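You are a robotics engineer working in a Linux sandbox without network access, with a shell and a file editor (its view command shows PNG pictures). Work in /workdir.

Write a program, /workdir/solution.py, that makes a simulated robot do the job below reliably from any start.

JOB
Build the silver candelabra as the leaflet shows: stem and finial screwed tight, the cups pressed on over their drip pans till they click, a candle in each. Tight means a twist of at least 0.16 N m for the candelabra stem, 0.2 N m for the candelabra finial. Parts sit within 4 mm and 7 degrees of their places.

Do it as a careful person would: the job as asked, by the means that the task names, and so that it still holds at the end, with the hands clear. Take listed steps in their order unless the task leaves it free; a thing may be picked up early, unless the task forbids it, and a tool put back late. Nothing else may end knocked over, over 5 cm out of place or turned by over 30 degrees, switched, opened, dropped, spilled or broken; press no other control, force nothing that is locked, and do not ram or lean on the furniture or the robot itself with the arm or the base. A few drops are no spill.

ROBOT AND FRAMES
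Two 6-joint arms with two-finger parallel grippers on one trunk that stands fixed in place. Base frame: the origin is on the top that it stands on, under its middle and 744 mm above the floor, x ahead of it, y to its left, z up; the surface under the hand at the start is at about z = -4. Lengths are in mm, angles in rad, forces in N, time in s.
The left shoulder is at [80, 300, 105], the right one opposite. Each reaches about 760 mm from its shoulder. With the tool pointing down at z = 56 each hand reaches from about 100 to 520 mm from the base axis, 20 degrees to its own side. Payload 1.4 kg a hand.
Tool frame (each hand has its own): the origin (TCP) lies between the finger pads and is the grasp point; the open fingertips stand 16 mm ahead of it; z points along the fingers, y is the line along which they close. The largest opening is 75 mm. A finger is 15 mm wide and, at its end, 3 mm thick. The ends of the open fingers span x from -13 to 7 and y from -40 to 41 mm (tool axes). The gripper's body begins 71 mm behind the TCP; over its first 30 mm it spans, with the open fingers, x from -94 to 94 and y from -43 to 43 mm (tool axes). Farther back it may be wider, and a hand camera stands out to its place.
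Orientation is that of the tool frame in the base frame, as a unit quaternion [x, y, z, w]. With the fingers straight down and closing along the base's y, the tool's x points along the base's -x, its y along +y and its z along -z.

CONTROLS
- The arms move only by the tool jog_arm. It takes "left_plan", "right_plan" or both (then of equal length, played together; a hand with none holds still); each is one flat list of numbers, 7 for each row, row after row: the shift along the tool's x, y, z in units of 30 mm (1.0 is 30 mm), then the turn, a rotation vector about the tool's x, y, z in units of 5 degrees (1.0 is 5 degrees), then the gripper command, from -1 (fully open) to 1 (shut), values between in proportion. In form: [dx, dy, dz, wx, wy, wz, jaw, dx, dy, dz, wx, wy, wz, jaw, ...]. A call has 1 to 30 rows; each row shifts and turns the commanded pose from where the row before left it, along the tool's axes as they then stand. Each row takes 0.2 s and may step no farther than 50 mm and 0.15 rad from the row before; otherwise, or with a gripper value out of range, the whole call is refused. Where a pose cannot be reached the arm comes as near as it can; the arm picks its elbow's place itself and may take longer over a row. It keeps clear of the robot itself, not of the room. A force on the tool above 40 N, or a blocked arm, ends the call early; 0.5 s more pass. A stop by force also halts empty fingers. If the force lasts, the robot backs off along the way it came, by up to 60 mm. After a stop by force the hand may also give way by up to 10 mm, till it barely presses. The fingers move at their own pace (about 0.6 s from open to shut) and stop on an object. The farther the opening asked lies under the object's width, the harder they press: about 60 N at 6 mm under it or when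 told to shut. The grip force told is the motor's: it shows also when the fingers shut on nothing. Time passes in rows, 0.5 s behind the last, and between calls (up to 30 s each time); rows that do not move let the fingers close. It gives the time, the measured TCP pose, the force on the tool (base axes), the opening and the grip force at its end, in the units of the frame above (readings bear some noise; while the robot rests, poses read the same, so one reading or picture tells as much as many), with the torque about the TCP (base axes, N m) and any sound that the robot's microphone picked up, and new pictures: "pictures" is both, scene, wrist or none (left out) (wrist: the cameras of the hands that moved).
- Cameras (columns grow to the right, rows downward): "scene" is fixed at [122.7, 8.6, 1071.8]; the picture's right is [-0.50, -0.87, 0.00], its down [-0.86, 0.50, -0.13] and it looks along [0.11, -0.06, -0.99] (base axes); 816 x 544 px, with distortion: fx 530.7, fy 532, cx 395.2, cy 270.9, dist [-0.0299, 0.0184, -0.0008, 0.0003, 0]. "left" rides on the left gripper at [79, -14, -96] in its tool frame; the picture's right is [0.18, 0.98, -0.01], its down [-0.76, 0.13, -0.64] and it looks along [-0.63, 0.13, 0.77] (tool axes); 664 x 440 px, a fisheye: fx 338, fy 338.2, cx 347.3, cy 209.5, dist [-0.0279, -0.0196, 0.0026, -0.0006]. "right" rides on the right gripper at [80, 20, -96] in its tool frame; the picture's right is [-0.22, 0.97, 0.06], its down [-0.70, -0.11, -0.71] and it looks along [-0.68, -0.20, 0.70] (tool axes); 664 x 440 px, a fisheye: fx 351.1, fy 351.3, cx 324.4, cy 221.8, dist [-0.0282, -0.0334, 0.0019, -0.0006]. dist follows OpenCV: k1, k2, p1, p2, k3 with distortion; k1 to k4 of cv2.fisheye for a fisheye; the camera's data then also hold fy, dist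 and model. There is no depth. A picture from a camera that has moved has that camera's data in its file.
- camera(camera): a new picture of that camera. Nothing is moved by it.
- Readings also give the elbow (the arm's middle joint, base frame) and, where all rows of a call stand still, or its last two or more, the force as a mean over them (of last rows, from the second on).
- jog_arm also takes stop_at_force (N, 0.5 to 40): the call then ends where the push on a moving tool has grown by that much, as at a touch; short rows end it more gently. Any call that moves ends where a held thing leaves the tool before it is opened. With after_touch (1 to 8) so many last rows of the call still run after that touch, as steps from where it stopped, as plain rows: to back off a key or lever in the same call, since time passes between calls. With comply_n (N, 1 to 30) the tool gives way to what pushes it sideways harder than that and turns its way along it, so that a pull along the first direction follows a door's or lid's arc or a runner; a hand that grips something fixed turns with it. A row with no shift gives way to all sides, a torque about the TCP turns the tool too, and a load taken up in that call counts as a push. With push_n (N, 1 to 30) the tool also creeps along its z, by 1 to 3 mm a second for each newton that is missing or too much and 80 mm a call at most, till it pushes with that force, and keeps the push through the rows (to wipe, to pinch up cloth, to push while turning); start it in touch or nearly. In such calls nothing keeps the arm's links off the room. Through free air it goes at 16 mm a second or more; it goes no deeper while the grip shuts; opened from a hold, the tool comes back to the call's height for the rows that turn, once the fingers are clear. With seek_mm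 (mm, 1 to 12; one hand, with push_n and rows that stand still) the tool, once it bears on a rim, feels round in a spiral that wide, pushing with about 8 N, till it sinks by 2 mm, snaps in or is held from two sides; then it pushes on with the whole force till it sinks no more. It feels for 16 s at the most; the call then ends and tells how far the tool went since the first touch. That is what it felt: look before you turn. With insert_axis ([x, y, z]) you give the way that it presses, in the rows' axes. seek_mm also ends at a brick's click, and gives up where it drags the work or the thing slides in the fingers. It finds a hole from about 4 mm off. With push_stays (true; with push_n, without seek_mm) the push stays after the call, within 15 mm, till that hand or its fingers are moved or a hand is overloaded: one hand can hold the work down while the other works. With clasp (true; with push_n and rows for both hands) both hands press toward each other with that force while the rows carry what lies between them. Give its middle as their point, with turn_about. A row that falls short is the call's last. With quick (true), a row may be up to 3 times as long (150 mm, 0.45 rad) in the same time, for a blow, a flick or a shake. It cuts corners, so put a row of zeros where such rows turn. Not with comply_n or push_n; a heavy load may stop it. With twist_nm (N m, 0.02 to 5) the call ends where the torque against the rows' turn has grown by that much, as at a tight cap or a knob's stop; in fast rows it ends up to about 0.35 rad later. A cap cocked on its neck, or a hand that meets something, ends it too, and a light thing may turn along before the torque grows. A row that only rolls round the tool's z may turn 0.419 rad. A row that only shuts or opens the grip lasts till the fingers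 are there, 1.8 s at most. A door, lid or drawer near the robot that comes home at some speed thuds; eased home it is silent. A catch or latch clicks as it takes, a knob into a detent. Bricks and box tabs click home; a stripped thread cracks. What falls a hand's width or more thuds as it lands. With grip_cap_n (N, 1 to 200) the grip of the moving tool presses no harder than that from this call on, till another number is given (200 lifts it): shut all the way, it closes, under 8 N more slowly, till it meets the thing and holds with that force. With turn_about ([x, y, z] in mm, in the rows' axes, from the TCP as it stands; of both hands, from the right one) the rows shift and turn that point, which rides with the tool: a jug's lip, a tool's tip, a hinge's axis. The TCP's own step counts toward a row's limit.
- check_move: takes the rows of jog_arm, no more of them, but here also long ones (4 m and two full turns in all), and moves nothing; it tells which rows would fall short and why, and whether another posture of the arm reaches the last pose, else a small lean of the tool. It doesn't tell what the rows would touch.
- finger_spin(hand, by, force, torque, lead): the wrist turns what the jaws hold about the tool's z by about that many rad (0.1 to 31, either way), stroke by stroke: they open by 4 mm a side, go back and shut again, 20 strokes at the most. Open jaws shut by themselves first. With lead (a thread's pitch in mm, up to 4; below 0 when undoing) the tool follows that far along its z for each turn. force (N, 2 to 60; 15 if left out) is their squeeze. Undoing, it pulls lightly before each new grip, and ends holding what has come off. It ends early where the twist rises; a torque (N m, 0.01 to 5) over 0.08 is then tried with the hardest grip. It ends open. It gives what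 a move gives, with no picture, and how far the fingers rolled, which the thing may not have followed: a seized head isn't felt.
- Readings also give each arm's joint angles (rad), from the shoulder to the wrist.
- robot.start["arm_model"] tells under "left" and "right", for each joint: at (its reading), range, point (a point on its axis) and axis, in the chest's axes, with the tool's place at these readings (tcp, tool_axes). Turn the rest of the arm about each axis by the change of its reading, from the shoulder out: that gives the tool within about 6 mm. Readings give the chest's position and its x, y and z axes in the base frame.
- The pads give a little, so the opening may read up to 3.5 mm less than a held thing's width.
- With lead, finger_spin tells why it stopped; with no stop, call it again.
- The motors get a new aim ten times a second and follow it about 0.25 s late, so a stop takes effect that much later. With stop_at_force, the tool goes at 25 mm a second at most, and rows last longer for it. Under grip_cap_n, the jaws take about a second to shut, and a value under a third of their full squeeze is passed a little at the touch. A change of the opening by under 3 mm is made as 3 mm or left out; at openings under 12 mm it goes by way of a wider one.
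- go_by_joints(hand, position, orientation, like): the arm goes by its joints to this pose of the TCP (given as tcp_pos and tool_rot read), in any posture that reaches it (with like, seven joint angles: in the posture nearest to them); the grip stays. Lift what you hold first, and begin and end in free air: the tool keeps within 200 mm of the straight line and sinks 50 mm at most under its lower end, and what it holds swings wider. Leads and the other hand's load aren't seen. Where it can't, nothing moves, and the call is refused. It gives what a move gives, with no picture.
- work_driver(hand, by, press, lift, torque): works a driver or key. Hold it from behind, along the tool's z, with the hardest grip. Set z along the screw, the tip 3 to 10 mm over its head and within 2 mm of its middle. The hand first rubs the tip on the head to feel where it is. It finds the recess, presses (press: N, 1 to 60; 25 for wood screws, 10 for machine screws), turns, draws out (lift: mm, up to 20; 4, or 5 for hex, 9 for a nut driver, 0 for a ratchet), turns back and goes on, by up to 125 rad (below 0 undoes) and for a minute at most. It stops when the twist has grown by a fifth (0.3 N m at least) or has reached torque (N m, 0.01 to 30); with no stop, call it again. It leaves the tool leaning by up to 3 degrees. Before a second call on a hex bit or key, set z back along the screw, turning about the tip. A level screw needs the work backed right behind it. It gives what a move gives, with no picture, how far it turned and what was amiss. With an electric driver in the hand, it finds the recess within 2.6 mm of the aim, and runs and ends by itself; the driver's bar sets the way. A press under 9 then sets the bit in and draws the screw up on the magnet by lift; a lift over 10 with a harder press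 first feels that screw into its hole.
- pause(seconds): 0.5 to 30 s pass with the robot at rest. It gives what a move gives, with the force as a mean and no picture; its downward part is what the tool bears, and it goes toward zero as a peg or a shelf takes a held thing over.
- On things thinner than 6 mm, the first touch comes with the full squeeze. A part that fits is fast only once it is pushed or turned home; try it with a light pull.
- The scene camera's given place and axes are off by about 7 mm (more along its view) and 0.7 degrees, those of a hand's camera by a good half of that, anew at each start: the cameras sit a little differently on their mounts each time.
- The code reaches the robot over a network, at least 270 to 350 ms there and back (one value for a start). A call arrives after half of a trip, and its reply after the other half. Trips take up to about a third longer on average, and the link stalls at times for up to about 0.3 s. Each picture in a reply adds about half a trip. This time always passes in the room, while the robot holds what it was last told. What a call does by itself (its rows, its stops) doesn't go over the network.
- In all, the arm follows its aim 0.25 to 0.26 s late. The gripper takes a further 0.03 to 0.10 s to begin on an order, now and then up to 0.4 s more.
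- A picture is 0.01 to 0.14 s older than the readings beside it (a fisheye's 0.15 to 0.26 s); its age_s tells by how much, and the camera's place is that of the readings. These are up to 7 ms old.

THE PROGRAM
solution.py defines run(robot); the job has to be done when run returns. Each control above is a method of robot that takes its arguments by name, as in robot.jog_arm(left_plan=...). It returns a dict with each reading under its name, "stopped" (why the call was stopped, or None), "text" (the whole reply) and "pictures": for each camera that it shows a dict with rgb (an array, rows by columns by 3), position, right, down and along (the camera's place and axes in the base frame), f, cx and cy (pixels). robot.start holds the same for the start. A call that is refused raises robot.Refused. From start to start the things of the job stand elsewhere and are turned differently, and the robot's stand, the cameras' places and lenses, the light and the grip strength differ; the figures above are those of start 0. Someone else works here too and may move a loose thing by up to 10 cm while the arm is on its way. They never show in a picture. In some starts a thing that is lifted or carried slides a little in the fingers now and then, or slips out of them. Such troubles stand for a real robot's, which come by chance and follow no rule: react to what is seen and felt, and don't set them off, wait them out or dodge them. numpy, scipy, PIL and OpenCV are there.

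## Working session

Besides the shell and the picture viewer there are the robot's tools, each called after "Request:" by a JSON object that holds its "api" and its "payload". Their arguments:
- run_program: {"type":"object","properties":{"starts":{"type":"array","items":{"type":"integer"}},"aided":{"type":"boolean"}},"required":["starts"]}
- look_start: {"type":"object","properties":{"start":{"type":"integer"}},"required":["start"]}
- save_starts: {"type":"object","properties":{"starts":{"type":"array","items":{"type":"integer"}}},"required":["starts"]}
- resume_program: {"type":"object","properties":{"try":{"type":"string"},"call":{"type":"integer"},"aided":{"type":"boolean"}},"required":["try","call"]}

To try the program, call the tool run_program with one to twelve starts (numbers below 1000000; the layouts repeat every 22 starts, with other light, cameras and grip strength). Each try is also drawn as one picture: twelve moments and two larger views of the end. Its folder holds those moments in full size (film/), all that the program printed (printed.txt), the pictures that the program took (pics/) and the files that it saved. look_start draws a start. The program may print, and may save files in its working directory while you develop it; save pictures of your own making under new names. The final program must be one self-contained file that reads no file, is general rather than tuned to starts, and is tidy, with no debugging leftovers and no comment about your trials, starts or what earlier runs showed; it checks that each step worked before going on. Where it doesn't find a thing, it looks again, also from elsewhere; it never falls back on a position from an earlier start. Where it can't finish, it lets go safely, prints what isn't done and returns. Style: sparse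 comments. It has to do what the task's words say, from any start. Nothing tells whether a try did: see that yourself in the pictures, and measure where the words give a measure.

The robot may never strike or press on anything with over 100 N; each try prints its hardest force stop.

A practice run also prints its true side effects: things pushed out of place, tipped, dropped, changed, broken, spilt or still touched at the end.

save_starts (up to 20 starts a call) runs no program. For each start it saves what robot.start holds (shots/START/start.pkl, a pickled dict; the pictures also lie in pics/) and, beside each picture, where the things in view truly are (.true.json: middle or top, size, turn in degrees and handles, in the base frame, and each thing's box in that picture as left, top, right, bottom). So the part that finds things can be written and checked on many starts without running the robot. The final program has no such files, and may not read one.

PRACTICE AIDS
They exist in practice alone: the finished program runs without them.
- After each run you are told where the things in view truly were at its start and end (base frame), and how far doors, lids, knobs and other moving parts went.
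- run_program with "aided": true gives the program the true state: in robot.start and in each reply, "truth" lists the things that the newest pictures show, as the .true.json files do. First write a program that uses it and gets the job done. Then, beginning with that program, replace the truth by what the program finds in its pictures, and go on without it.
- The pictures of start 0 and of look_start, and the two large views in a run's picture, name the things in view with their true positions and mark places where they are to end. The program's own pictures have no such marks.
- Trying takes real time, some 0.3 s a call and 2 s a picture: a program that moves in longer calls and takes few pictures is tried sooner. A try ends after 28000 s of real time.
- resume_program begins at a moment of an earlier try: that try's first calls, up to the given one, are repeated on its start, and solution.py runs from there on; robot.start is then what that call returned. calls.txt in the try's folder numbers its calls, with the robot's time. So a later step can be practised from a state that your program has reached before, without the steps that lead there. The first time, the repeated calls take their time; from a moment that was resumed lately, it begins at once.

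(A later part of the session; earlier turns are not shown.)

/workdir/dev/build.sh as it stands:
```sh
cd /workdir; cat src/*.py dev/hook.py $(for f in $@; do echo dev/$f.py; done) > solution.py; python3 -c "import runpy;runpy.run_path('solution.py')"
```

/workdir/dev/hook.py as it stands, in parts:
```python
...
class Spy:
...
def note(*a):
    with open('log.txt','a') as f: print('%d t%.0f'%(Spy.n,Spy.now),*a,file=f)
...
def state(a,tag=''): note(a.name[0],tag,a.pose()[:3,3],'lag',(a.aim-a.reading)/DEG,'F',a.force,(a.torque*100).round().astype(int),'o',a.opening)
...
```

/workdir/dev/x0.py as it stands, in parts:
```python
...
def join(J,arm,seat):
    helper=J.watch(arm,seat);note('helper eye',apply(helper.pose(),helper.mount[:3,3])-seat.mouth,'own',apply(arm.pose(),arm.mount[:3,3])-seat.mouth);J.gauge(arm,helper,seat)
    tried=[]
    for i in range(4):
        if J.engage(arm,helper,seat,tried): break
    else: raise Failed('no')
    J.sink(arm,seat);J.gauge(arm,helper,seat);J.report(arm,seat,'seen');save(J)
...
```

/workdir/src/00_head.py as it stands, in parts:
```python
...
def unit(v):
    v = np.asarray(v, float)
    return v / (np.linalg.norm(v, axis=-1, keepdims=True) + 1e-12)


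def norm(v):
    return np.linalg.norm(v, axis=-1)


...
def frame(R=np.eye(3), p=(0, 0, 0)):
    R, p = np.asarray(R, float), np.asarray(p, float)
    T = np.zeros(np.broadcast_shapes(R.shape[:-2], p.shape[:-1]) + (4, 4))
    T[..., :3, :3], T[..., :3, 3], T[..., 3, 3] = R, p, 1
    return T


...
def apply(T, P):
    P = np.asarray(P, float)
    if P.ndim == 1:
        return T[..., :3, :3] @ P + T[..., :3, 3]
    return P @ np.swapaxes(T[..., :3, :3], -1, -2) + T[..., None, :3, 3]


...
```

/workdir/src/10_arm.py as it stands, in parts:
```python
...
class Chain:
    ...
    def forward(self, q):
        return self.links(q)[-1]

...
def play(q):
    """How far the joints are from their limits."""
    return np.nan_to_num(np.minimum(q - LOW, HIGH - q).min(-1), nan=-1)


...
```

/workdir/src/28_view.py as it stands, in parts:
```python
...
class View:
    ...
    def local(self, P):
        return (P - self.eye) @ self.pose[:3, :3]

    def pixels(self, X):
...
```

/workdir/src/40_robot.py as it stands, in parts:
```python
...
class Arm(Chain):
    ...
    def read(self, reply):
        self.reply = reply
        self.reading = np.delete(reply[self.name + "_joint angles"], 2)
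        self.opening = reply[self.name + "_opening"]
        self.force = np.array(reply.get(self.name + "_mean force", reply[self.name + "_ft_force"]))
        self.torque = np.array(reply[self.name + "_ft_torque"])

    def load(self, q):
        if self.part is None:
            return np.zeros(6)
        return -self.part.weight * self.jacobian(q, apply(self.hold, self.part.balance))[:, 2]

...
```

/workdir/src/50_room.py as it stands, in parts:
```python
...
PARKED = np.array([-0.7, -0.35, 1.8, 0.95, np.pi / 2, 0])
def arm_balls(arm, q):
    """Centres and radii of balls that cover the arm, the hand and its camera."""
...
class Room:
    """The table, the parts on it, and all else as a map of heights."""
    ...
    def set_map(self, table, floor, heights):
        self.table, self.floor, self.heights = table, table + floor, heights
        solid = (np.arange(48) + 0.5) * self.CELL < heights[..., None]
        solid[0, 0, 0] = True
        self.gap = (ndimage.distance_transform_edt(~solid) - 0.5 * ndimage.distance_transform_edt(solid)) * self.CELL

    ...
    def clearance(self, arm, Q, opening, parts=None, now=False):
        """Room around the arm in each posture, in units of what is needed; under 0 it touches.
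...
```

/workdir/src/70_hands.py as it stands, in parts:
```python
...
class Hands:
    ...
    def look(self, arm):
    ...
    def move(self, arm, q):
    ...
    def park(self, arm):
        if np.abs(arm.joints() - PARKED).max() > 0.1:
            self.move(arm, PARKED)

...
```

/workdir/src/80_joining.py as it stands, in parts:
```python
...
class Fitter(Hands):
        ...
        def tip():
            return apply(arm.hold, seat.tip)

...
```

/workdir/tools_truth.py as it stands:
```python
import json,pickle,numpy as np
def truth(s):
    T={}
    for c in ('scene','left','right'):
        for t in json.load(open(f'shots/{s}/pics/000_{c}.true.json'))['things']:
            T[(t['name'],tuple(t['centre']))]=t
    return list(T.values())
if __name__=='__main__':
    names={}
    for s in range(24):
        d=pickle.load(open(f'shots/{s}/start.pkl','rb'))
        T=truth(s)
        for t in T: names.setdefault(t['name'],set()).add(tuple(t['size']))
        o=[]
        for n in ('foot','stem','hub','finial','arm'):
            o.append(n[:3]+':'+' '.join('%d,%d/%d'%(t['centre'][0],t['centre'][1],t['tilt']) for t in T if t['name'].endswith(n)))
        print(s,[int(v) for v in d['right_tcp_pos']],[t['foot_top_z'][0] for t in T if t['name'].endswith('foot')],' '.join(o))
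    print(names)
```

View /tmp/m.png

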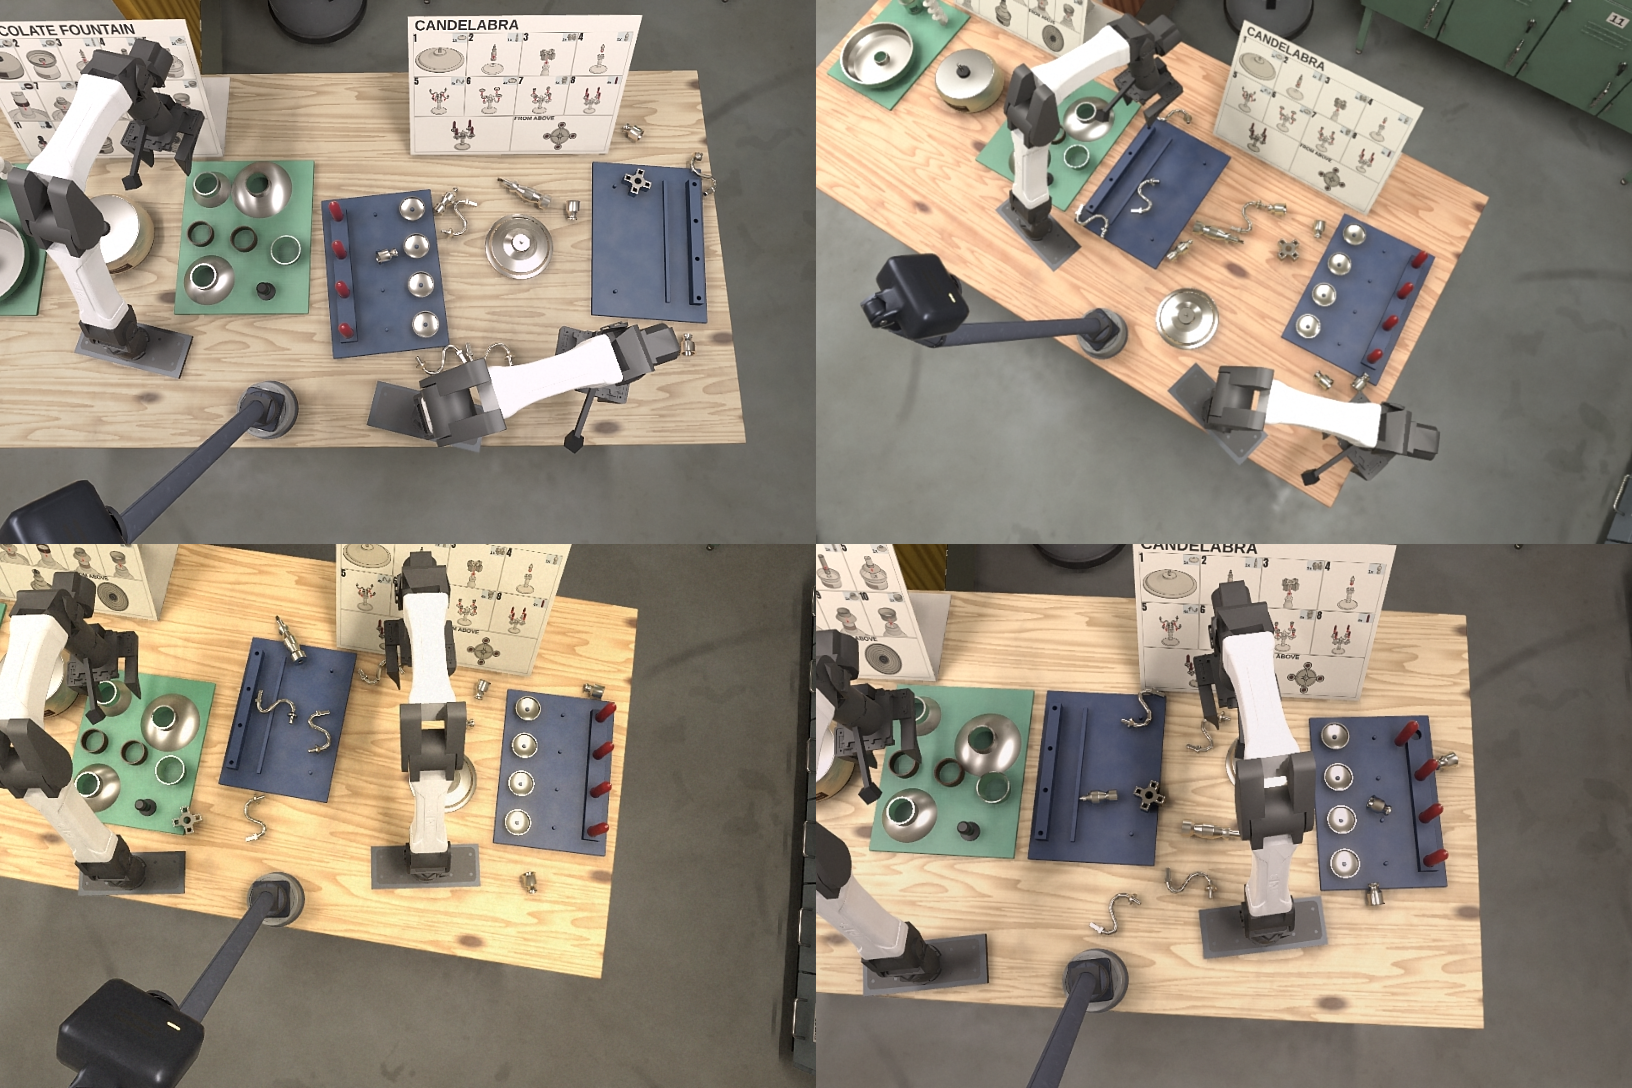

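```bash
cd /workdir && export OMP_NUM_THREADS=1 && python3 - <<'E'
import tools_truth as t,numpy as np
N={}
for s in range(22):
    for x in t.truth(s): N.setdefault(x['name'],[]).append(x['centre']+x['size'])
for n,v in N.items():
    v=np.array(v);print(n,len(v),v[:,:3].min(0),v[:,:3].max(0),v[0,3:])
E
cat > dev/sv.py <<'E'
exec(open('/workdir/dev/lib.py').read())
S=pickle.load(open('/workdir/shots/0/start.pkl','rb'))
class Rb: start=S
H=Hands(Rb());room=H.room;rng=np.random.default_rng(int(sys.argv[1]))
X,Y=np.meshgrid(np.arange(40,720,30.),np.arange(-800,560,30.));P=np.c_[X.ravel(),Y.ravel(),0*X.ravel()]
P=P[np.min([norm(P[:,:2]-a.base[:2]) for a in H.arms],0)>80]
VW={a.name:View(S['pictures'][a.name]) for a in H.arms}
AZ={'left':np.linspace(-.8,1.2,12),'right':np.linspace(-1.5,1.2,16)}
def ev(T,show=False):
    W=[];D=[];pen=0
    for a in H.arms:
        az=AZ[a.name];Q=np.c_[az,T[np.arange(len(az))%len(T)]]
        if play(Q).min()<.08: return -99
        b,r=arm_balls(a,Q);tip=a.forward(Q)@frame(p=(0,0,16));low=np.minimum(apply(tip,(0,40,0))[:,2],apply(tip,(0,-40,0))[:,2])
        pen+=np.maximum(140-low.min(),0)+np.maximum(145-(b[:,14:,2]-r[14:]).min(),0)+np.maximum((norm(b[...,:2]-a.base[:2])+r).max()-425,0)+np.maximum(norm(tip[:,:2,3]-a.base[:2]).max()-410,0)
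        pen+=10*np.maximum(5-room.clearance(a,Q,75.).min(),0)
        for C in a.forward(Q)@a.mount:
            v=VW[a.name];v.pose=C;L=v.local(P);uv=v.pixels(L)-v.middle;d=norm(L)
            ok=(np.abs(uv[:,0])<300)&(uv[:,1]>-195)&((uv[:,1]<35)|((uv[:,1]<100)&(np.abs(uv[:,0])<60)))&(L[:,2]/d>.5)
            W.append(ok*np.minimum(1,(330/d))*(C[2,3]/d)**1.5);D.append(unit(C[:3,3]-P))
    W=np.array(W);D=np.array(D);s=W.sum(0);m=(W[...,None]*D).sum(0)/(s[:,None]+1e-6);var=np.sqrt(np.maximum(1-(m*m).sum(1),0))*(s>0)
    f=1-np.exp(-s/1.0)+.7*np.sqrt(W.max(0))+np.minimum(var,.4)
    if show:
        im=np.zeros((3,24,47));im[:,((P[:,0]-40)/30).astype(int),((P[:,1]+800)/30).astype(int)]=[s/5,W.max(0),(W>.1).sum(0)/10]
        for r in im[2][::-2,::-1]: print(''.join('%x'%min(15,int(v*10)) for v in r))
    return f.mean()-pen/100
T=np.array([[0,1.2,1.4,1.57,0],[-.3,1.3,1.4,1.57,0],[0,1.3,1.3,1.2,1.5],[0,1.3,1.3,1.9,-1.5]]);b=ev(T)
for i in range(2500):
    U=T+rng.normal(size=T.shape)*(rng.random(T.shape)<.2)*rng.choice([.5,.15,.04]);c=ev(U)
    if c>b: T,b=U,c
print(b,T.round(2).tolist());ev(T,True)
a=H.arms[1]
for t in T: C=a.forward(np.r_[0,t]);print(C[:3,3],C[:3,2],(C@a.mount)[:3,3],(C@a.mount)[:3,2])
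E
(timeout 500 python3 dev/sv.py 0 > /tmp/a0 &  timeout 500 python3 dev/sv.py 1 > /tmp/a1; wait); cat /tmp/a0 /tmp/a1
```

```text
candelabra foot 22 [ 156. -404.   14.] [430.  77.  23.] [140. 140.  47.]
candelabra hub 22 [ 118. -614.    2.] [616. 394.  17.] [56. 56. 22.]
candelabra arm 88 [  70. -751.   -1.] [675. 516.  35.] [92. 22. 60.]
drip pan 88 [ 140. -522.   12.] [555. -57.  21.] [52. 52. 11.]
red candle 88 [ 117. -672.   46.] [599.   5.  55.] [20. 20. 94.]
candelabra stem 22 [  88. -389.    5.] [604. 303.  20.] [ 32.  32. 119.]
candelabra finial 22 [ 110. -507.    4.] [561. 352.  18.] [27. 27. 68.]
1.9186004508106937 [[0.13, 1.35, 1.44, 1.22, -0.68], [-0.12, 1.7, 1.43, 0.95, 0.49], [0.14, 1.29, 1.4, 0.67, 1.97], [0.15, 1.54, 1.44, 2.14, -1.92]]
00000000000000000000000000000000000000000000000
0334445568889aaaabccccbbaaa98777757776555555443
033335566789aabcbacdedcbbccba877667755555554444
03445457789babcdcbcccdcccdddcba8787766665544444
0344556668bcdeedbbbccccddddddcaa789887665544444
034465579bdddfddddcddcbacccdbb89978677655444445
0466787879babbddeeeeddbccccbcbba988967665444555
046678898acdba99cceedccccbaacb9999a977544455554
0467787779999a889aaabbaa8888aaa98ba966666445554
0446787798898876667799888899a899aa9866665544443
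04467876600777766555876566777009aa9866654232222
03346650000076666655765666600000889755444212211
[ 372.81 -268.43  209.23] [ 0.21  0.35 -0.91] [ 283.05 -334.79  268.19] [ 0.76  0.5  -0.4 ]
[ 281.28 -186.78  223.59] [ 0.11  0.58 -0.81] [ 206.49 -197.62  324.72] [ 0.61  0.   -0.79]
[ 413.56 -144.65  325.  ] [ 0.19  0.78 -0.59] [ 426.47 -178.81  445.85] [-0.16  0.21 -0.96]
[ 386.41 -423.89  203.99] [ 0.01 -0.54 -0.84] [ 394.47 -441.44  328.75] [-0.04  0.22 -0.97]
1.8942240923725104 [[0.09, 1.36, 1.43, 1.24, -0.76], [-0.31, 1.68, 1.43, 1.44, 0.15], [0.12, 1.26, 1.32, 1.13, 1.95], [-0.27, 1.92, 1.45, 2.03, -1.84]]
00000000000000000000000000000000000000000000000
045554667788aaaabbaabbbcbbb99778788888867776654
0666677889bbccabbbcccbccccbcaa88888888988877665
07777778abbccdedcccccccccdeedca9988889888886664
06777879aacdedeeccccbbeeceedddcbc99888998876667
046678789bbdddddddeddddefeedccbbaa9887888666777
0455889899aabefeefeeeddddcccca88989877776677666
0444788899aaaa9bdddeddaabdbbccb9899955656566666
0456777798777999abddcbbbcba88887888954645555565
03467655445455569999a98888655556566764544454455
03456555400444556655787765554005566555554444444
03454550000044433454567644400000666445433332333
[ 372.03 -274.72  215.4 ] [ 0.25  0.33 -0.91] [ 283.36 -344.84  271.6 ] [ 0.75  0.54 -0.38]
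[ 265.19 -271.18  223.04] [ 0.32  0.14 -0.94] [ 161.22 -253.55  292.46] [ 0.85 -0.2  -0.49]
[ 445.14 -192.32  292.2 ] [ 0.39  0.43 -0.82] [ 439.29 -172.82  416.8 ] [-0.02 -0.2  -0.98]
[ 278.37 -411.23  195.61] [ 0.03 -0.44 -0.9 ] [ 276.07 -442.75  317.84] [ 0.05  0.33 -0.94]/workdir/dev/sv.py:20: RuntimeWarning: invalid value encountered in power
  W.append(ok*np.minimum(1,(330/d))*(C[2,3]/d)**1.5);D.append(unit(C[:3,3]-P))
/workdir/dev/sv.py:20: RuntimeWarning: invalid value encountered in power
  W.append(ok*np.minimum(1,(330/d))*(C[2,3]/d)**1.5);D.append(unit(C[:3,3]-P))
```

```bash
cd /workdir && export OMP_NUM_THREADS=1 && cat > dev/x4.py <<'E'
LOOKOUTS = ((0.1, 1.35, 1.43, 1.25, -0.7), (-0.3, 1.66, 1.43, 1.44, 0.15),
            (0.12, 1.27, 1.35, 1.05, 1.95), (-0.1, 1.75, 1.44, 2.1, -1.88))
SWEEP = {"left": np.linspace(1.2, -0.8, 12), "right": np.linspace(1.2, -1.5, 16)}
def run(robot):
    J=Fitter(Spy(robot));room=J.room
    X,Y=np.meshgrid(*[Room.CORNER[i]+8*np.arange(Room.SIZE[i])+4 for i in (0,1)],indexing='ij')
    room.set_map(0,0*X,np.where(X>540,300,112)*(X>60))
    for a in J.arms: J.park(a)
    for a in J.arms:
        for k,az in enumerate(SWEEP[a.name]):
            q=np.r_[az,LOOKOUTS[(3-k)%4]];c=room.clearance(a,q[None],75.,now=True)[0]
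            if c<1.5: note('skip',a.name,k,c);continue
            J.move(a,q);J.look(a);state(a,'%d c%.1f'%(k,c))
        J.park(a)
    print('real',time.time()-Spy.t0,'busy',Spy.busy)
E
sh dev/build.sh x4; python3 dev/mock.py; cut -c1-60 /tmp/mock/log.txt; python3 - <<'E'
exec(open('/workdir/dev/lib.py').read())
print(Chain('left').forward(PARKED))
E
```

```text
real 1.3848061561584473 busy 0.026560068130493164
mock ok
8 t15 l 0 c9.9 [269.2  92.4 214. ] lag [-0.  0.  0. -0.  0. 
12 t25 l 1 c11.3 [161.1 -86.6 296.3] lag [-0. -0.  0. -0.  0
15 t30 l 2 c11.4 [178.1 133.8 226.7] lag [ 0. -0.  0. -0.  0
18 t34 l 3 c11.3 [298.8  84.7 215.3] lag [-0.  0.  0. -0. -0
21 t38 l 4 c11.3 [346.3 292.5 214. ] lag [ 0.  0.  0. -0.  0
25 t48 l 5 c11.3 [392.5  78.4 296.3] lag [ 0. -0.  0. -0.  0
28 t54 l 6 c11.7 [258.7 254.4 226.7] lag [-0. -0.  0. -0.  0
31 t57 l 7 c9.8 [381.6 297.9 215.3] lag [-0. -0.  0. -0.  0.
34 t62 l 8 c11.3 [278.9 484.7 214. ] lag [-0. -0.  0. -0. -0
38 t72 l 9 c11.3 [455.7 355.5 296.3] lag [ 0. -0.  0. -0.  0
41 t77 l 10 c11.4 [238.8 398.1 226.7] lag [-0. -0.  0. -0.  
44 t80 l 11 c11.3 [301.6 512.3 215.3] lag [-0. -0.  0. -0. -
50 t92 r 0 c9.9 [269.2 -92.4 214. ] lag [ 0. -0.  0. -0.  0.
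54 t102 r 1 c11.3 [160.4  86.8 296.3] lag [-0. -0.  0. -0. -
57 t107 r 2 c11.4 [ 177.5 -133.4  226.7] lag [-0. -0.  0. -0
60 t111 r 3 c11.3 [297.7 -83.4 215.3] lag [-0. -0.  0. -0.  
63 t115 r 4 c11.3 [ 346.3 -290.4  214. ] lag [-0. -0.  0. -0
67 t125 r 5 c11.3 [390.5 -75.4 296.3] lag [ 0. -0.  0. -0.  
70 t130 r 6 c11.7 [ 258.2 -252.2  226.7] lag [-0. -0.  0. -0
73 t134 r 7 c9.8 [ 381.5 -293.9  215.3] lag [ 0.  0.  0. -0.
76 t139 r 8 c11.3 [ 281.5 -481.5  214. ] lag [-0. -0.  0. -0
80 t149 r 9 c11.3 [ 456.6 -349.1  296.3] lag [ 0. -0.  0. -0
83 t154 r 10 c11.4 [ 240.5 -394.8  226.7] lag [-0. -0.  0. -
86 t157 r 11 c11.3 [ 305.8 -507.4  215.3] lag [ 0.  0.  0. -
89 t162 r 12 c11.3 [ 106.9 -582.6  214. ] lag [-0.  0.  0. -
93 t172 r 13 c11.3 [ 325.8 -598.4  296.3] lag [ 0. -0.  0. -
96 t177 r 14 c11.3 [ 133.2 -490.3  226.7] lag [-0. -0.  0. -
99 t180 r 15 c11.3 [ 108.  -618.   215.3] lag [ 0.  0.  0. -
[[ -0.56  -0.64   0.52 285.88]
 [ -0.48   0.76   0.44 490.26]
 [ -0.68   0.    -0.74 235.16]
 [  0.     0.     0.     1.  ]]
```

Request:
{"api": "run_program", "payload": {"starts": [0,1,2,3,4,5,6,7,8,9,10,11], "aided": true}}

```text
start 0: the program ran to its end; ended at 222 s after 101 calls; force stops 0; side effects: none; picture: runs/023_start0/film.png
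truly, at the start (base frame, mm): candelabra foot middle [420.0, -33.0, 19.0], turned -105.0 degrees; candelabra hub middle [129.0, -17.0, 7.0], turned -159.0 degrees; candelabra arm middle [308.0, 127.0, 9.0], turned 5.0 degrees; drip pan middle [222.0, -205.0, 17.0], turned 53.0 degrees; red candle middle [224.0, -328.0, 51.0], turned 178.0 degrees; candelabra arm middle [220.0, 199.0, 11.0], turned -106.0 degrees; drip pan middle [302.0, -203.0, 17.0], turned 6.0 degrees; red candle middle [307.0, -355.0, 51.0], turned -177.0 degrees; candelabra arm middle [297.0, 265.0, 15.0], turned -109.0 degrees; drip pan middle [382.0, -200.0, 17.0], turned -7.0 degrees; red candle middle [387.0, -352.0, 51.0], turned 108.0 degrees; candelabra arm middle [617.0, 263.0, 5.0], turned -153.0 degrees; drip pan middle [462.0, -197.0, 17.0], turned 87.0 degrees; red candle middle [467.0, -349.0, 51.0], turned -44.0 degrees; candelabra stem middle [441.0, 84.0, 11.0], turned -153.0 degrees; candelabra finial middle [156.0, 282.0, 9.0], turned 59.0 degrees
truly, at the end (base frame, mm): candelabra foot middle [420.0, -33.0, 19.0], turned -105.0 degrees; candelabra hub middle [129.0, -17.0, 7.0], turned -159.0 degrees; candelabra arm middle [308.0, 127.0, 9.0], turned 5.0 degrees; drip pan middle [222.0, -205.0, 17.0], turned 53.0 degrees; red candle middle [224.0, -328.0, 51.0], turned 178.0 degrees; candelabra arm middle [220.0, 199.0, 11.0], turned -106.0 degrees; drip pan middle [302.0, -203.0, 17.0], turned 6.0 degrees; red candle middle [307.0, -355.0, 51.0], turned -177.0 degrees; candelabra arm middle [297.0, 265.0, 15.0], turned -109.0 degrees; drip pan middle [382.0, -200.0, 17.0], turned -7.0 degrees; red candle middle [387.0, -352.0, 51.0], turned 108.0 degrees; candelabra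 arm middle [617.0, 263.0, 5.0], turned -153.0 degrees; drip pan middle [462.0, -197.0, 17.0], turned 87.0 degrees; red candle middle [467.0, -349.0, 51.0], turned -44.0 degrees; candelabra stem middle [441.0, 84.0, 11.0], turned -153.0 degrees; candelabra finial middle [156.0, 282.0, 9.0], turned 59.0 degrees
real 190.0006284713745 busy 188.00143003463745

start 1: the program ran to its end; ended at 223 s after 101 calls; force stops 0; side effects: none; picture: runs/023_start1/film.png
truly, at the start (base frame, mm): candelabra foot middle [430.0, -404.0, 15.0], turned -61.0 degrees; candelabra hub middle [616.0, -614.0, 11.0], turned -8.0 degrees; candelabra arm middle [167.0, -298.0, 1.0], turned 135.0 degrees; drip pan middle [453.0, -174.0, 13.0], turned 56.0 degrees; red candle middle [402.0, -31.0, 47.0], turned -160.0 degrees; candelabra arm middle [201.0, -391.0, 0.0], turned -67.0 degrees; drip pan middle [378.0, -201.0, 13.0], turned 142.0 degrees; red candle middle [327.0, -58.0, 47.0], turned -40.0 degrees; candelabra arm middle [459.0, -272.0, 0.0], turned 179.0 degrees; drip pan middle [303.0, -228.0, 13.0], turned 178.0 degrees; red candle middle [252.0, -85.0, 47.0], turned 148.0 degrees; candelabra arm middle [675.0, -751.0, 3.0], turned 45.0 degrees; drip pan middle [227.0, -255.0, 13.0], turned -36.0 degrees; red candle middle [176.0, -112.0, 47.0], turned -74.0 degrees; candelabra stem middle [547.0, -389.0, 6.0], turned 162.0 degrees; candelabra finial middle [493.0, -240.0, 5.0], turned -119.0 degrees
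truly, at the end (base frame, mm): candelabra foot middle [430.0, -404.0, 15.0], turned -61.0 degrees; candelabra hub middle [616.0, -614.0, 11.0], turned -8.0 degrees; candelabra arm middle [167.0, -298.0, 1.0], turned 135.0 degrees; drip pan middle [453.0, -174.0, 13.0], turned 56.0 degrees; red candle middle [402.0, -31.0, 47.0], turned -160.0 degrees; candelabra arm middle [201.0, -391.0, 0.0], turned -67.0 degrees; drip pan middle [378.0, -201.0, 13.0], turned 142.0 degrees; red candle middle [327.0, -58.0, 47.0], turned -40.0 degrees; candelabra arm middle [459.0, -272.0, 0.0], turned 179.0 degrees; drip pan middle [303.0, -228.0, 13.0], turned 178.0 degrees; red candle middle [252.0, -85.0, 47.0], turned 148.0 degrees; candelabra arm middle [675.0, -751.0, 3.0], turned 45.0 degrees; drip pan middle [227.0, -255.0, 13.0], turned -36.0 degrees; red candle middle [176.0, -112.0, 47.0], turned -74.0 degrees; candelabra stem middle [547.0, -389.0, 6.0], turned 162.0 degrees; candelabra finial middle [493.0, -240.0, 5.0], turned -119.0 degrees
real 196.571448802948 busy 194.65740847587585

start 2: the program ran to its end; ended at 224 s after 101 calls; force stops 0; side effects: none; picture: runs/023_start2/film.png
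truly, at the start (base frame, mm): candelabra foot middle [341.0, -127.0, 20.0], turned -135.0 degrees; candelabra hub middle [148.0, 60.0, 8.0], turned -74.0 degrees; candelabra arm middle [277.0, 154.0, 14.0], turned 143.0 degrees; drip pan middle [234.0, -304.0, 18.0], turned -83.0 degrees; red candle middle [252.0, -455.0, 52.0], turned 89.0 degrees; candelabra arm middle [533.0, 193.0, 10.0], turned 96.0 degrees; drip pan middle [313.0, -295.0, 18.0], turned -10.0 degrees; red candle middle [332.0, -446.0, 52.0], turned 67.0 degrees; candelabra arm middle [352.0, 106.0, 14.0], turned -141.0 degrees; drip pan middle [393.0, -285.0, 18.0], turned -83.0 degrees; red candle middle [411.0, -436.0, 52.0], turned 5.0 degrees; candelabra arm middle [474.0, 171.0, 14.0], turned -80.0 degrees; drip pan middle [472.0, -275.0, 18.0], turned -71.0 degrees; red candle middle [490.0, -426.0, 52.0], turned 94.0 degrees; candelabra stem middle [174.0, -152.0, 11.0], turned -159.0 degrees; candelabra finial middle [414.0, 155.0, 18.0], turned -174.0 degrees
truly, at the end (base frame, mm): candelabra foot middle [341.0, -127.0, 20.0], turned -135.0 degrees; candelabra arm middle [277.0, 154.0, 14.0], turned 143.0 degrees; drip pan middle [234.0, -304.0, 18.0], turned -83.0 degrees; red candle middle [252.0, -455.0, 52.0], turned 89.0 degrees; candelabra arm middle [533.0, 193.0, 10.0], turned 96.0 degrees; drip pan middle [313.0, -295.0, 18.0], turned -10.0 degrees; red candle middle [332.0, -446.0, 52.0], turned 67.0 degrees; candelabra arm middle [352.0, 106.0, 14.0], turned -141.0 degrees; drip pan middle [393.0, -285.0, 18.0], turned -83.0 degrees; red candle middle [411.0, -436.0, 52.0], turned 5.0 degrees; candelabra arm middle [474.0, 171.0, 14.0], turned -80.0 degrees;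 drip pan middle [472.0, -275.0, 18.0], turned -71.0 degrees; red candle middle [490.0, -426.0, 52.0], turned 94.0 degrees; candelabra stem middle [174.0, -152.0, 11.0], turned -159.0 degrees; candelabra finial middle [414.0, 155.0, 18.0], turned -174.0 degrees; candle cup middle [220.0, -364.0, 19.0], turned 9.0 degrees
real 188.54726147651672 busy 187.12680077552795

start 3: the program ran to its end; ended at 229 s after 101 calls; force stops 0; side effects: none; picture: runs/023_start3/film.png
truly, at the start (base frame, mm): candelabra foot middle [268.0, -2.0, 22.0], turned 109.0 degrees; candelabra hub middle [216.0, 180.0, 16.0], turned -72.0 degrees; candelabra arm middle [243.0, 272.0, 13.0], turned -15.0 degrees; drip pan middle [183.0, -246.0, 20.0], turned 85.0 degrees; red candle middle [183.0, -398.0, 53.0], turned 148.0 degrees; candelabra arm middle [570.0, 180.0, 11.0], turned 75.0 degrees; drip pan middle [263.0, -246.0, 20.0], turned -118.0 degrees; red candle middle [263.0, -398.0, 53.0], turned -168.0 degrees; candelabra arm middle [504.0, 21.0, 7.0], turned 115.0 degrees; drip pan middle [343.0, -246.0, 20.0], turned -125.0 degrees; red candle middle [343.0, -398.0, 53.0], turned -35.0 degrees; candelabra arm middle [436.0, 183.0, 15.0], turned -176.0 degrees; drip pan middle [423.0, -246.0, 20.0], turned 137.0 degrees; red candle middle [423.0, -398.0, 53.0], turned -166.0 degrees; candelabra stem middle [604.0, 303.0, 15.0], turned 36.0 degrees; candelabra finial middle [465.0, -110.0, 12.0], turned 3.0 degrees
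truly, at the end (base frame, mm): candelabra foot middle [268.0, -2.0, 22.0], turned 109.0 degrees; candelabra hub middle [216.0, 180.0, 16.0], turned -72.0 degrees; candelabra arm middle [243.0, 272.0, 13.0], turned -15.0 degrees; drip pan middle [183.0, -246.0, 20.0], turned 85.0 degrees; red candle middle [183.0, -398.0, 53.0], turned 148.0 degrees; candelabra arm middle [570.0, 180.0, 11.0], turned 75.0 degrees; drip pan middle [263.0, -246.0, 20.0], turned -118.0 degrees; red candle middle [263.0, -398.0, 53.0], turned -168.0 degrees; candelabra arm middle [504.0, 21.0, 7.0], turned 115.0 degrees; drip pan middle [343.0, -246.0, 20.0], turned -125.0 degrees; red candle middle [343.0, -398.0, 53.0], turned -35.0 degrees; candelabra arm middle [436.0, 183.0, 15.0], turned -176.0 degrees; drip pan middle [423.0, -246.0, 20.0], turned 137.0 degrees; red candle middle [423.0, -398.0, 53.0], turned -166.0 degrees; candelabra stem middle [604.0, 303.0, 15.0], turned 36.0 degrees; candelabra finial middle [465.0, -110.0, 12.0], turned 3.0 degrees
real 197.91363143920898 busy 196.0861234664917

start 4: the program ran to its end; ended at 227 s after 101 calls; force stops 0; side effects: none; picture: runs/023_start4/film.png
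truly, at the start (base frame, mm): candelabra foot middle [329.0, -80.0, 16.0], turned -91.0 degrees; candelabra hub middle [118.0, -22.0, 4.0], turned -165.0 degrees; candelabra arm middle [451.0, 211.0, 9.0], turned 40.0 degrees; drip pan middle [206.0, -260.0, 14.0], turned 59.0 degrees; red candle middle [214.0, -412.0, 48.0], turned -46.0 degrees; candelabra arm middle [346.0, 176.0, 9.0], turned 135.0 degrees; drip pan middle [286.0, -256.0, 14.0], turned 160.0 degrees; red candle middle [294.0, -407.0, 48.0], turned -43.0 degrees; candelabra arm middle [209.0, 236.0, 9.0], turned 158.0 degrees; drip pan middle [366.0, -251.0, 14.0], turned 15.0 degrees; red candle middle [382.0, -374.0, 48.0], turned 9.0 degrees; candelabra arm middle [468.0, 84.0, 6.0], turned 175.0 degrees; drip pan middle [446.0, -247.0, 14.0], turned -137.0 degrees; red candle middle [461.0, -371.0, 48.0], turned 108.0 degrees; candelabra stem middle [460.0, -127.0, 7.0], turned -133.0 degrees; candelabra finial middle [465.0, -26.0, 6.0], turned -51.0 degrees
truly, at the end (base frame, mm): candelabra foot middle [329.0, -80.0, 16.0], turned -91.0 degrees; candelabra hub middle [118.0, -22.0, 4.0], turned -165.0 degrees; candelabra arm middle [451.0, 211.0, 9.0], turned 40.0 degrees; drip pan middle [206.0, -260.0, 14.0], turned 59.0 degrees; red candle middle [214.0, -412.0, 48.0], turned -46.0 degrees; candelabra arm middle [346.0, 176.0, 9.0], turned 135.0 degrees; drip pan middle [286.0, -256.0, 14.0], turned 160.0 degrees; red candle middle [294.0, -407.0, 48.0], turned -43.0 degrees; candelabra arm middle [209.0, 236.0, 9.0], turned 158.0 degrees; drip pan middle [366.0, -251.0, 14.0], turned 15.0 degrees; red candle middle [382.0, -374.0, 48.0], turned 9.0 degrees; candelabra arm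 middle [468.0, 84.0, 6.0], turned 175.0 degrees; drip pan middle [446.0, -247.0, 14.0], turned -137.0 degrees; red candle middle [461.0, -371.0, 48.0], turned 108.0 degrees; candelabra stem middle [460.0, -127.0, 7.0], turned -133.0 degrees; candelabra finial middle [465.0, -26.0, 6.0], turned -51.0 degrees
real 193.42378950119019 busy 191.52037119865417

start 5: the program ran to its end; ended at 220 s after 101 calls; force stops 0; side effects: none; picture: runs/023_start5/film.png
truly, at the start (base frame, mm): candelabra foot middle [156.0, -107.0, 23.0], turned 96.0 degrees; candelabra hub middle [426.0, -157.0, 11.0], turned -3.0 degrees; candelabra arm middle [159.0, 211.0, 17.0], turned -65.0 degrees; drip pan middle [326.0, -310.0, 21.0], turned -129.0 degrees; red candle middle [370.0, -456.0, 55.0], turned 6.0 degrees; candelabra arm middle [289.0, 171.0, 16.0], turned 40.0 degrees; drip pan middle [402.0, -287.0, 21.0], turned -114.0 degrees; red candle middle [446.0, -432.0, 55.0], turned 58.0 degrees; candelabra arm middle [481.0, 284.0, 11.0], turned -38.0 degrees; drip pan middle [479.0, -264.0, 21.0], turned 37.0 degrees; red candle middle [523.0, -409.0, 55.0], turned 24.0 degrees; candelabra arm middle [423.0, -34.0, 8.0], turned 24.0 degrees; drip pan middle [555.0, -241.0, 21.0], turned -121.0 degrees; red candle middle [599.0, -386.0, 55.0], turned -173.0 degrees; candelabra stem middle [342.0, -20.0, 14.0], turned 18.0 degrees; candelabra finial middle [256.0, 18.0, 13.0], turned -109.0 degrees
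truly, at the end (base frame, mm): candelabra foot middle [156.0, -107.0, 23.0], turned 96.0 degrees; candelabra hub middle [426.0, -157.0, 11.0], turned -3.0 degrees; candelabra arm middle [159.0, 211.0, 17.0], turned -65.0 degrees; drip pan middle [326.0, -310.0, 21.0], turned -129.0 degrees; red candle middle [370.0, -456.0, 55.0], turned 6.0 degrees; candelabra arm middle [289.0, 171.0, 16.0], turned 40.0 degrees; drip pan middle [402.0, -287.0, 21.0], turned -114.0 degrees; red candle middle [446.0, -432.0, 55.0], turned 58.0 degrees; candelabra arm middle [481.0, 284.0, 11.0], turned -38.0 degrees; drip pan middle [479.0, -264.0, 21.0], turned 37.0 degrees; red candle middle [523.0, -409.0, 55.0], turned 24.0 degrees; candelabra arm middle [423.0, -34.0, 8.0], turned 24.0 degrees; drip pan middle [555.0, -241.0, 21.0], turned -121.0 degrees; red candle middle [599.0, -386.0, 55.0], turned -173.0 degrees; candelabra stem middle [342.0, -20.0, 14.0], turned 18.0 degrees; candelabra finial middle [256.0, 18.0, 13.0], turned -109.0 degrees
real 193.36317372322083 busy 191.67129731178284

start 6: the program ran to its end; ended at 220 s after 101 calls; force stops 0; side effects: none; picture: runs/023_start6/film.png
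truly, at the start (base frame, mm): candelabra foot middle [407.0, -270.0, 16.0], turned -155.0 degrees; candelabra hub middle [302.0, -60.0, 11.0], turned -173.0 degrees; candelabra arm middle [246.0, -169.0, 1.0], turned -98.0 degrees; drip pan middle [309.0, -462.0, 14.0], turned 57.0 degrees; red candle middle [352.0, -607.0, 47.0], turned 16.0 degrees; candelabra arm middle [175.0, -143.0, 5.0], turned 132.0 degrees; drip pan middle [385.0, -439.0, 14.0], turned 92.0 degrees; red candle middle [429.0, -584.0, 47.0], turned 179.0 degrees; candelabra arm middle [140.0, 74.0, 5.0], turned 81.0 degrees; drip pan middle [462.0, -416.0, 14.0], turned 35.0 degrees; red candle middle [506.0, -561.0, 47.0], turned -77.0 degrees; candelabra arm middle [506.0, 54.0, 5.0], turned -162.0 degrees; drip pan middle [538.0, -393.0, 14.0], turned -50.0 degrees; red candle middle [582.0, -538.0, 47.0], turned -151.0 degrees; candelabra stem middle [313.0, -146.0, 6.0], turned -143.0 degrees; candelabra finial middle [223.0, 53.0, 14.0], turned -106.0 degrees
truly, at the end (base frame, mm): candelabra foot middle [407.0, -270.0, 16.0], turned -155.0 degrees; candelabra hub middle [302.0, -60.0, 11.0], turned -173.0 degrees; candelabra arm middle [246.0, -169.0, 1.0], turned -98.0 degrees; drip pan middle [309.0, -462.0, 14.0], turned 57.0 degrees; red candle middle [352.0, -607.0, 47.0], turned 16.0 degrees; candelabra arm middle [175.0, -143.0, 5.0], turned 132.0 degrees; drip pan middle [385.0, -439.0, 14.0], turned 92.0 degrees; red candle middle [429.0, -584.0, 47.0], turned 179.0 degrees; candelabra arm middle [140.0, 74.0, 5.0], turned 81.0 degrees; drip pan middle [462.0, -416.0, 14.0], turned 35.0 degrees; red candle middle [506.0, -561.0, 47.0], turned -77.0 degrees; candelabra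 arm middle [506.0, 54.0, 5.0], turned -162.0 degrees; drip pan middle [538.0, -393.0, 14.0], turned -50.0 degrees; red candle middle [582.0, -538.0, 47.0], turned -151.0 degrees; candelabra stem middle [313.0, -146.0, 6.0], turned -143.0 degrees; candelabra finial middle [223.0, 53.0, 14.0], turned -106.0 degrees
real 196.69656705856323 busy 194.84308409690857

start 7: the program ran to its end; ended at 226 s after 101 calls; force stops 0; side effects: none; picture: runs/023_start7/film.png
truly, at the start (base frame, mm): candelabra foot middle [317.0, -166.0, 19.0], turned -176.0 degrees; candelabra hub middle [175.0, -256.0, 6.0], turned 71.0 degrees; candelabra arm middle [117.0, -82.0, 4.0], turned 17.0 degrees; drip pan middle [277.0, -399.0, 17.0], turned 3.0 degrees; red candle middle [286.0, -550.0, 50.0], turned 17.0 degrees; candelabra arm middle [487.0, -66.0, 7.0], turned -69.0 degrees; drip pan middle [357.0, -394.0, 17.0], turned 61.0 degrees; red candle middle [366.0, -545.0, 50.0], turned -158.0 degrees; candelabra arm middle [198.0, 150.0, 9.0], turned -81.0 degrees; drip pan middle [437.0, -389.0, 17.0], turned -86.0 degrees; red candle middle [446.0, -540.0, 50.0], turned 91.0 degrees; candelabra arm middle [500.0, 206.0, 12.0], turned -55.0 degrees; drip pan middle [517.0, -384.0, 17.0], turned -158.0 degrees; red candle middle [526.0, -535.0, 50.0], turned -28.0 degrees; candelabra stem middle [329.0, -14.0, 17.0], turned -88.0 degrees; candelabra finial middle [158.0, -20.0, 9.0], turned 177.0 degrees
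truly, at the end (base frame, mm): candelabra foot middle [317.0, -166.0, 19.0], turned -176.0 degrees; candelabra hub middle [175.0, -256.0, 6.0], turned 71.0 degrees; candelabra arm middle [117.0, -82.0, 4.0], turned 17.0 degrees; drip pan middle [277.0, -399.0, 17.0], turned 3.0 degrees; red candle middle [286.0, -550.0, 50.0], turned 17.0 degrees; candelabra arm middle [487.0, -66.0, 7.0], turned -69.0 degrees; drip pan middle [357.0, -394.0, 17.0], turned 61.0 degrees; red candle middle [366.0, -545.0, 50.0], turned -158.0 degrees; candelabra arm middle [198.0, 150.0, 9.0], turned -81.0 degrees; drip pan middle [437.0, -389.0, 17.0], turned -86.0 degrees; red candle middle [446.0, -540.0, 50.0], turned 91.0 degrees; candelabra arm middle [500.0, 206.0, 12.0], turned -55.0 degrees; drip pan middle [517.0, -384.0, 17.0], turned -158.0 degrees; red candle middle [526.0, -535.0, 50.0], turned -28.0 degrees; candelabra stem middle [329.0, -14.0, 17.0], turned -88.0 degrees; candelabra finial middle [158.0, -20.0, 9.0], turned 177.0 degrees
real 199.03754878044128 busy 197.4267840385437

start 8: the program ran to its end; ended at 222 s after 101 calls; force stops 0; side effects: none; picture: runs/023_start8/film.png
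truly, at the start (base frame, mm): candelabra foot middle [350.0, -130.0, 17.0], turned -101.0 degrees; candelabra hub middle [382.0, 79.0, 12.0], turned -123.0 degrees; candelabra arm middle [257.0, -59.0, 2.0], turned 157.0 degrees; drip pan middle [199.0, -296.0, 15.0], turned -99.0 degrees; red candle middle [176.0, -446.0, 48.0], turned 179.0 degrees; candelabra arm middle [303.0, 161.0, 14.0], turned 177.0 degrees; drip pan middle [278.0, -309.0, 15.0], turned 156.0 degrees; red candle middle [255.0, -459.0, 48.0], turned 69.0 degrees; candelabra arm middle [168.0, 121.0, 6.0], turned -116.0 degrees; drip pan middle [358.0, -321.0, 15.0], turned -155.0 degrees; red candle middle [334.0, -471.0, 48.0], turned -24.0 degrees; candelabra arm middle [525.0, 135.0, 6.0], turned -19.0 degrees; drip pan middle [437.0, -333.0, 15.0], turned 42.0 degrees; red candle middle [413.0, -484.0, 48.0], turned 99.0 degrees; candelabra stem middle [216.0, -127.0, 7.0], turned -154.0 degrees; candelabra finial middle [427.0, -64.0, 7.0], turned 97.0 degrees
truly, at the end (base frame, mm): candelabra foot middle [350.0, -130.0, 17.0], turned -101.0 degrees; candelabra hub middle [382.0, 79.0, 12.0], turned -123.0 degrees; candelabra arm middle [257.0, -59.0, 2.0], turned 157.0 degrees; drip pan middle [199.0, -296.0, 15.0], turned -99.0 degrees; candelabra arm middle [303.0, 161.0, 14.0], turned 177.0 degrees; drip pan middle [278.0, -309.0, 15.0], turned 156.0 degrees; red candle middle [255.0, -459.0, 48.0], turned 69.0 degrees; candelabra arm middle [168.0, 121.0, 6.0], turned -116.0 degrees; drip pan middle [358.0, -321.0, 15.0], turned -155.0 degrees; red candle middle [334.0, -471.0, 48.0], turned -24.0 degrees; candelabra arm middle [525.0, 135.0, 6.0], turned -19.0 degrees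; drip pan middle [437.0, -333.0, 15.0], turned 42.0 degrees; red candle middle [413.0, -484.0, 48.0], turned 99.0 degrees; candelabra stem middle [216.0, -127.0, 7.0], turned -154.0 degrees; candelabra finial middle [427.0, -64.0, 7.0], turned 97.0 degrees; candle cup middle [104.0, -69.0, 7.0], turned 164.0 degrees
real 190.80960488319397 busy 189.36457228660583

start 9: the program ran to its end; ended at 219 s after 101 calls; force stops 0; side effects: none; picture: runs/023_start9/film.png
truly, at the start (base frame, mm): candelabra foot middle [236.0, -341.0, 20.0], turned 87.0 degrees; candelabra hub middle [162.0, 181.0, 14.0], turned 104.0 degrees; candelabra arm middle [166.0, 45.0, 5.0], turned 14.0 degrees; drip pan middle [140.0, -486.0, 18.0], turned -23.0 degrees; red candle middle [117.0, -636.0, 52.0], turned 79.0 degrees; candelabra arm middle [339.0, -87.0, 13.0], turned -168.0 degrees; drip pan middle [219.0, -498.0, 18.0], turned -162.0 degrees; red candle middle [196.0, -648.0, 52.0], turned 129.0 degrees; candelabra arm middle [395.0, 0.0, 17.0], turned -101.0 degrees; drip pan middle [298.0, -510.0, 18.0], turned -34.0 degrees; red candle middle [275.0, -660.0, 52.0], turned -135.0 degrees; candelabra arm middle [473.0, -220.0, 5.0], turned -61.0 degrees; drip pan middle [377.0, -522.0, 18.0], turned -174.0 degrees; red candle middle [354.0, -672.0, 52.0], turned 66.0 degrees; candelabra stem middle [547.0, -22.0, 19.0], turned 103.0 degrees; candelabra finial middle [450.0, -324.0, 10.0], turned -151.0 degrees
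truly, at the end (base frame, mm): candelabra foot middle [236.0, -341.0, 20.0], turned 87.0 degrees; candelabra hub middle [162.0, 181.0, 14.0], turned 104.0 degrees; candelabra arm middle [166.0, 45.0, 5.0], turned 14.0 degrees; drip pan middle [140.0, -486.0, 18.0], turned -23.0 degrees; red candle middle [117.0, -636.0, 52.0], turned 79.0 degrees; candelabra arm middle [339.0, -87.0, 13.0], turned -168.0 degrees; drip pan middle [219.0, -498.0, 18.0], turned -162.0 degrees; red candle middle [196.0, -648.0, 52.0], turned 129.0 degrees; candelabra arm middle [395.0, 0.0, 17.0], turned -101.0 degrees; drip pan middle [298.0, -510.0, 18.0], turned -34.0 degrees; red candle middle [275.0, -660.0, 52.0], turned -135.0 degrees; candelabra arm middle [473.0, -220.0, 5.0], turned -61.0 degrees; drip pan middle [377.0, -522.0, 18.0], turned -174.0 degrees; red candle middle [354.0, -672.0, 52.0], turned 66.0 degrees; candelabra stem middle [547.0, -22.0, 19.0], turned 103.0 degrees; candelabra finial middle [450.0, -324.0, 10.0], turned -151.0 degrees
real 189.8038420677185 busy 188.2670075893402

start 10: the program ran to its end; ended at 222 s after 101 calls; force stops 0; side effects: none; picture: runs/023_start10/film.png
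truly, at the start (base frame, mm): candelabra foot middle [224.0, -158.0, 14.0], turned 129.0 degrees; candelabra hub middle [287.0, 38.0, 10.0], turned 97.0 degrees; candelabra arm middle [350.0, 165.0, 9.0], turned -92.0 degrees; drip pan middle [184.0, -325.0, 12.0], turned -76.0 degrees; red candle middle [200.0, -477.0, 46.0], turned 159.0 degrees; candelabra arm middle [114.0, -42.0, -1.0], turned 57.0 degrees; drip pan middle [264.0, -317.0, 12.0], turned 115.0 degrees; red candle middle [279.0, -468.0, 46.0], turned -35.0 degrees; candelabra arm middle [141.0, 139.0, 3.0], turned -135.0 degrees; drip pan middle [343.0, -309.0, 12.0], turned 64.0 degrees; red candle middle [359.0, -460.0, 46.0], turned 53.0 degrees; candelabra arm middle [478.0, 192.0, 6.0], turned 44.0 degrees; drip pan middle [423.0, -300.0, 12.0], turned 71.0 degrees; red candle middle [439.0, -451.0, 46.0], turned -69.0 degrees; candelabra stem middle [386.0, 48.0, 13.0], turned -121.0 degrees; candelabra finial middle [411.0, -43.0, 4.0], turned -15.0 degrees
truly, at the end (base frame, mm): candelabra foot middle [224.0, -158.0, 14.0], turned 129.0 degrees; candelabra hub middle [287.0, 38.0, 10.0], turned 97.0 degrees; candelabra arm middle [350.0, 165.0, 9.0], turned -92.0 degrees; drip pan middle [184.0, -325.0, 12.0], turned -76.0 degrees; red candle middle [200.0, -477.0, 46.0], turned 159.0 degrees; candelabra arm middle [114.0, -42.0, -1.0], turned 57.0 degrees; drip pan middle [264.0, -317.0, 12.0], turned 115.0 degrees; red candle middle [279.0, -468.0, 46.0], turned -35.0 degrees; candelabra arm middle [141.0, 139.0, 3.0], turned -135.0 degrees; drip pan middle [343.0, -309.0, 12.0], turned 64.0 degrees; red candle middle [359.0, -460.0, 46.0], turned 53.0 degrees; candelabra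 arm middle [478.0, 192.0, 6.0], turned 44.0 degrees; drip pan middle [423.0, -300.0, 12.0], turned 71.0 degrees; red candle middle [439.0, -451.0, 46.0], turned -69.0 degrees; candelabra stem middle [386.0, 48.0, 13.0], turned -121.0 degrees; candelabra finial middle [411.0, -43.0, 4.0], turned -15.0 degrees
real 196.51103401184082 busy 194.75771570205688

start 11: the program ran to its end; ended at 223 s after 101 calls; force stops 0; side effects: none; picture: runs/023_start11/film.png
truly, at the start (base frame, mm): candelabra foot middle [370.0, -104.0, 19.0], turned 98.0 degrees; candelabra hub middle [253.0, -135.0, 7.0], turned 56.0 degrees; candelabra arm middle [174.0, 59.0, 7.0], turned -106.0 degrees; drip pan middle [191.0, -273.0, 17.0], turned -106.0 degrees; red candle middle [168.0, -423.0, 51.0], turned 37.0 degrees; candelabra arm middle [554.0, 165.0, 8.0], turned -34.0 degrees; drip pan middle [270.0, -285.0, 17.0], turned -64.0 degrees; red candle middle [247.0, -435.0, 51.0], turned -75.0 degrees; candelabra arm middle [204.0, 197.0, 8.0], turned 148.0 degrees; drip pan middle [350.0, -297.0, 17.0], turned -154.0 degrees; red candle middle [333.0, -421.0, 51.0], turned 96.0 degrees; candelabra arm middle [420.0, 70.0, 12.0], turned 36.0 degrees; drip pan middle [429.0, -310.0, 17.0], turned -99.0 degrees; red candle middle [405.0, -460.0, 51.0], turned -173.0 degrees; candelabra stem middle [501.0, 16.0, 14.0], turned -136.0 degrees; candelabra finial middle [293.0, 352.0, 17.0], turned 97.0 degrees
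truly, at the end (base frame, mm): candelabra foot middle [370.0, -104.0, 19.0], turned 98.0 degrees; candelabra hub middle [253.0, -135.0, 7.0], turned 56.0 degrees; candelabra arm middle [174.0, 59.0, 7.0], turned -106.0 degrees; drip pan middle [191.0, -273.0, 17.0], turned -106.0 degrees; red candle middle [168.0, -423.0, 51.0], turned 37.0 degrees; candelabra arm middle [554.0, 165.0, 8.0], turned -34.0 degrees; drip pan middle [270.0, -285.0, 17.0], turned -64.0 degrees; red candle middle [247.0, -435.0, 51.0], turned -75.0 degrees; candelabra arm middle [204.0, 197.0, 8.0], turned 148.0 degrees; drip pan middle [350.0, -297.0, 17.0], turned -154.0 degrees; red candle middle [333.0, -421.0, 51.0], turned 96.0 degrees; candelabra arm middle [420.0, 70.0, 12.0], turned 36.0 degrees; drip pan middle [429.0, -310.0, 17.0], turned -99.0 degrees; red candle middle [405.0, -460.0, 51.0], turned -173.0 degrees; candelabra stem middle [501.0, 16.0, 14.0], turned -136.0 degrees; candelabra finial middle [293.0, 352.0, 17.0], turned 97.0 degrees
real 192.86651992797852 busy 191.248601436615
```

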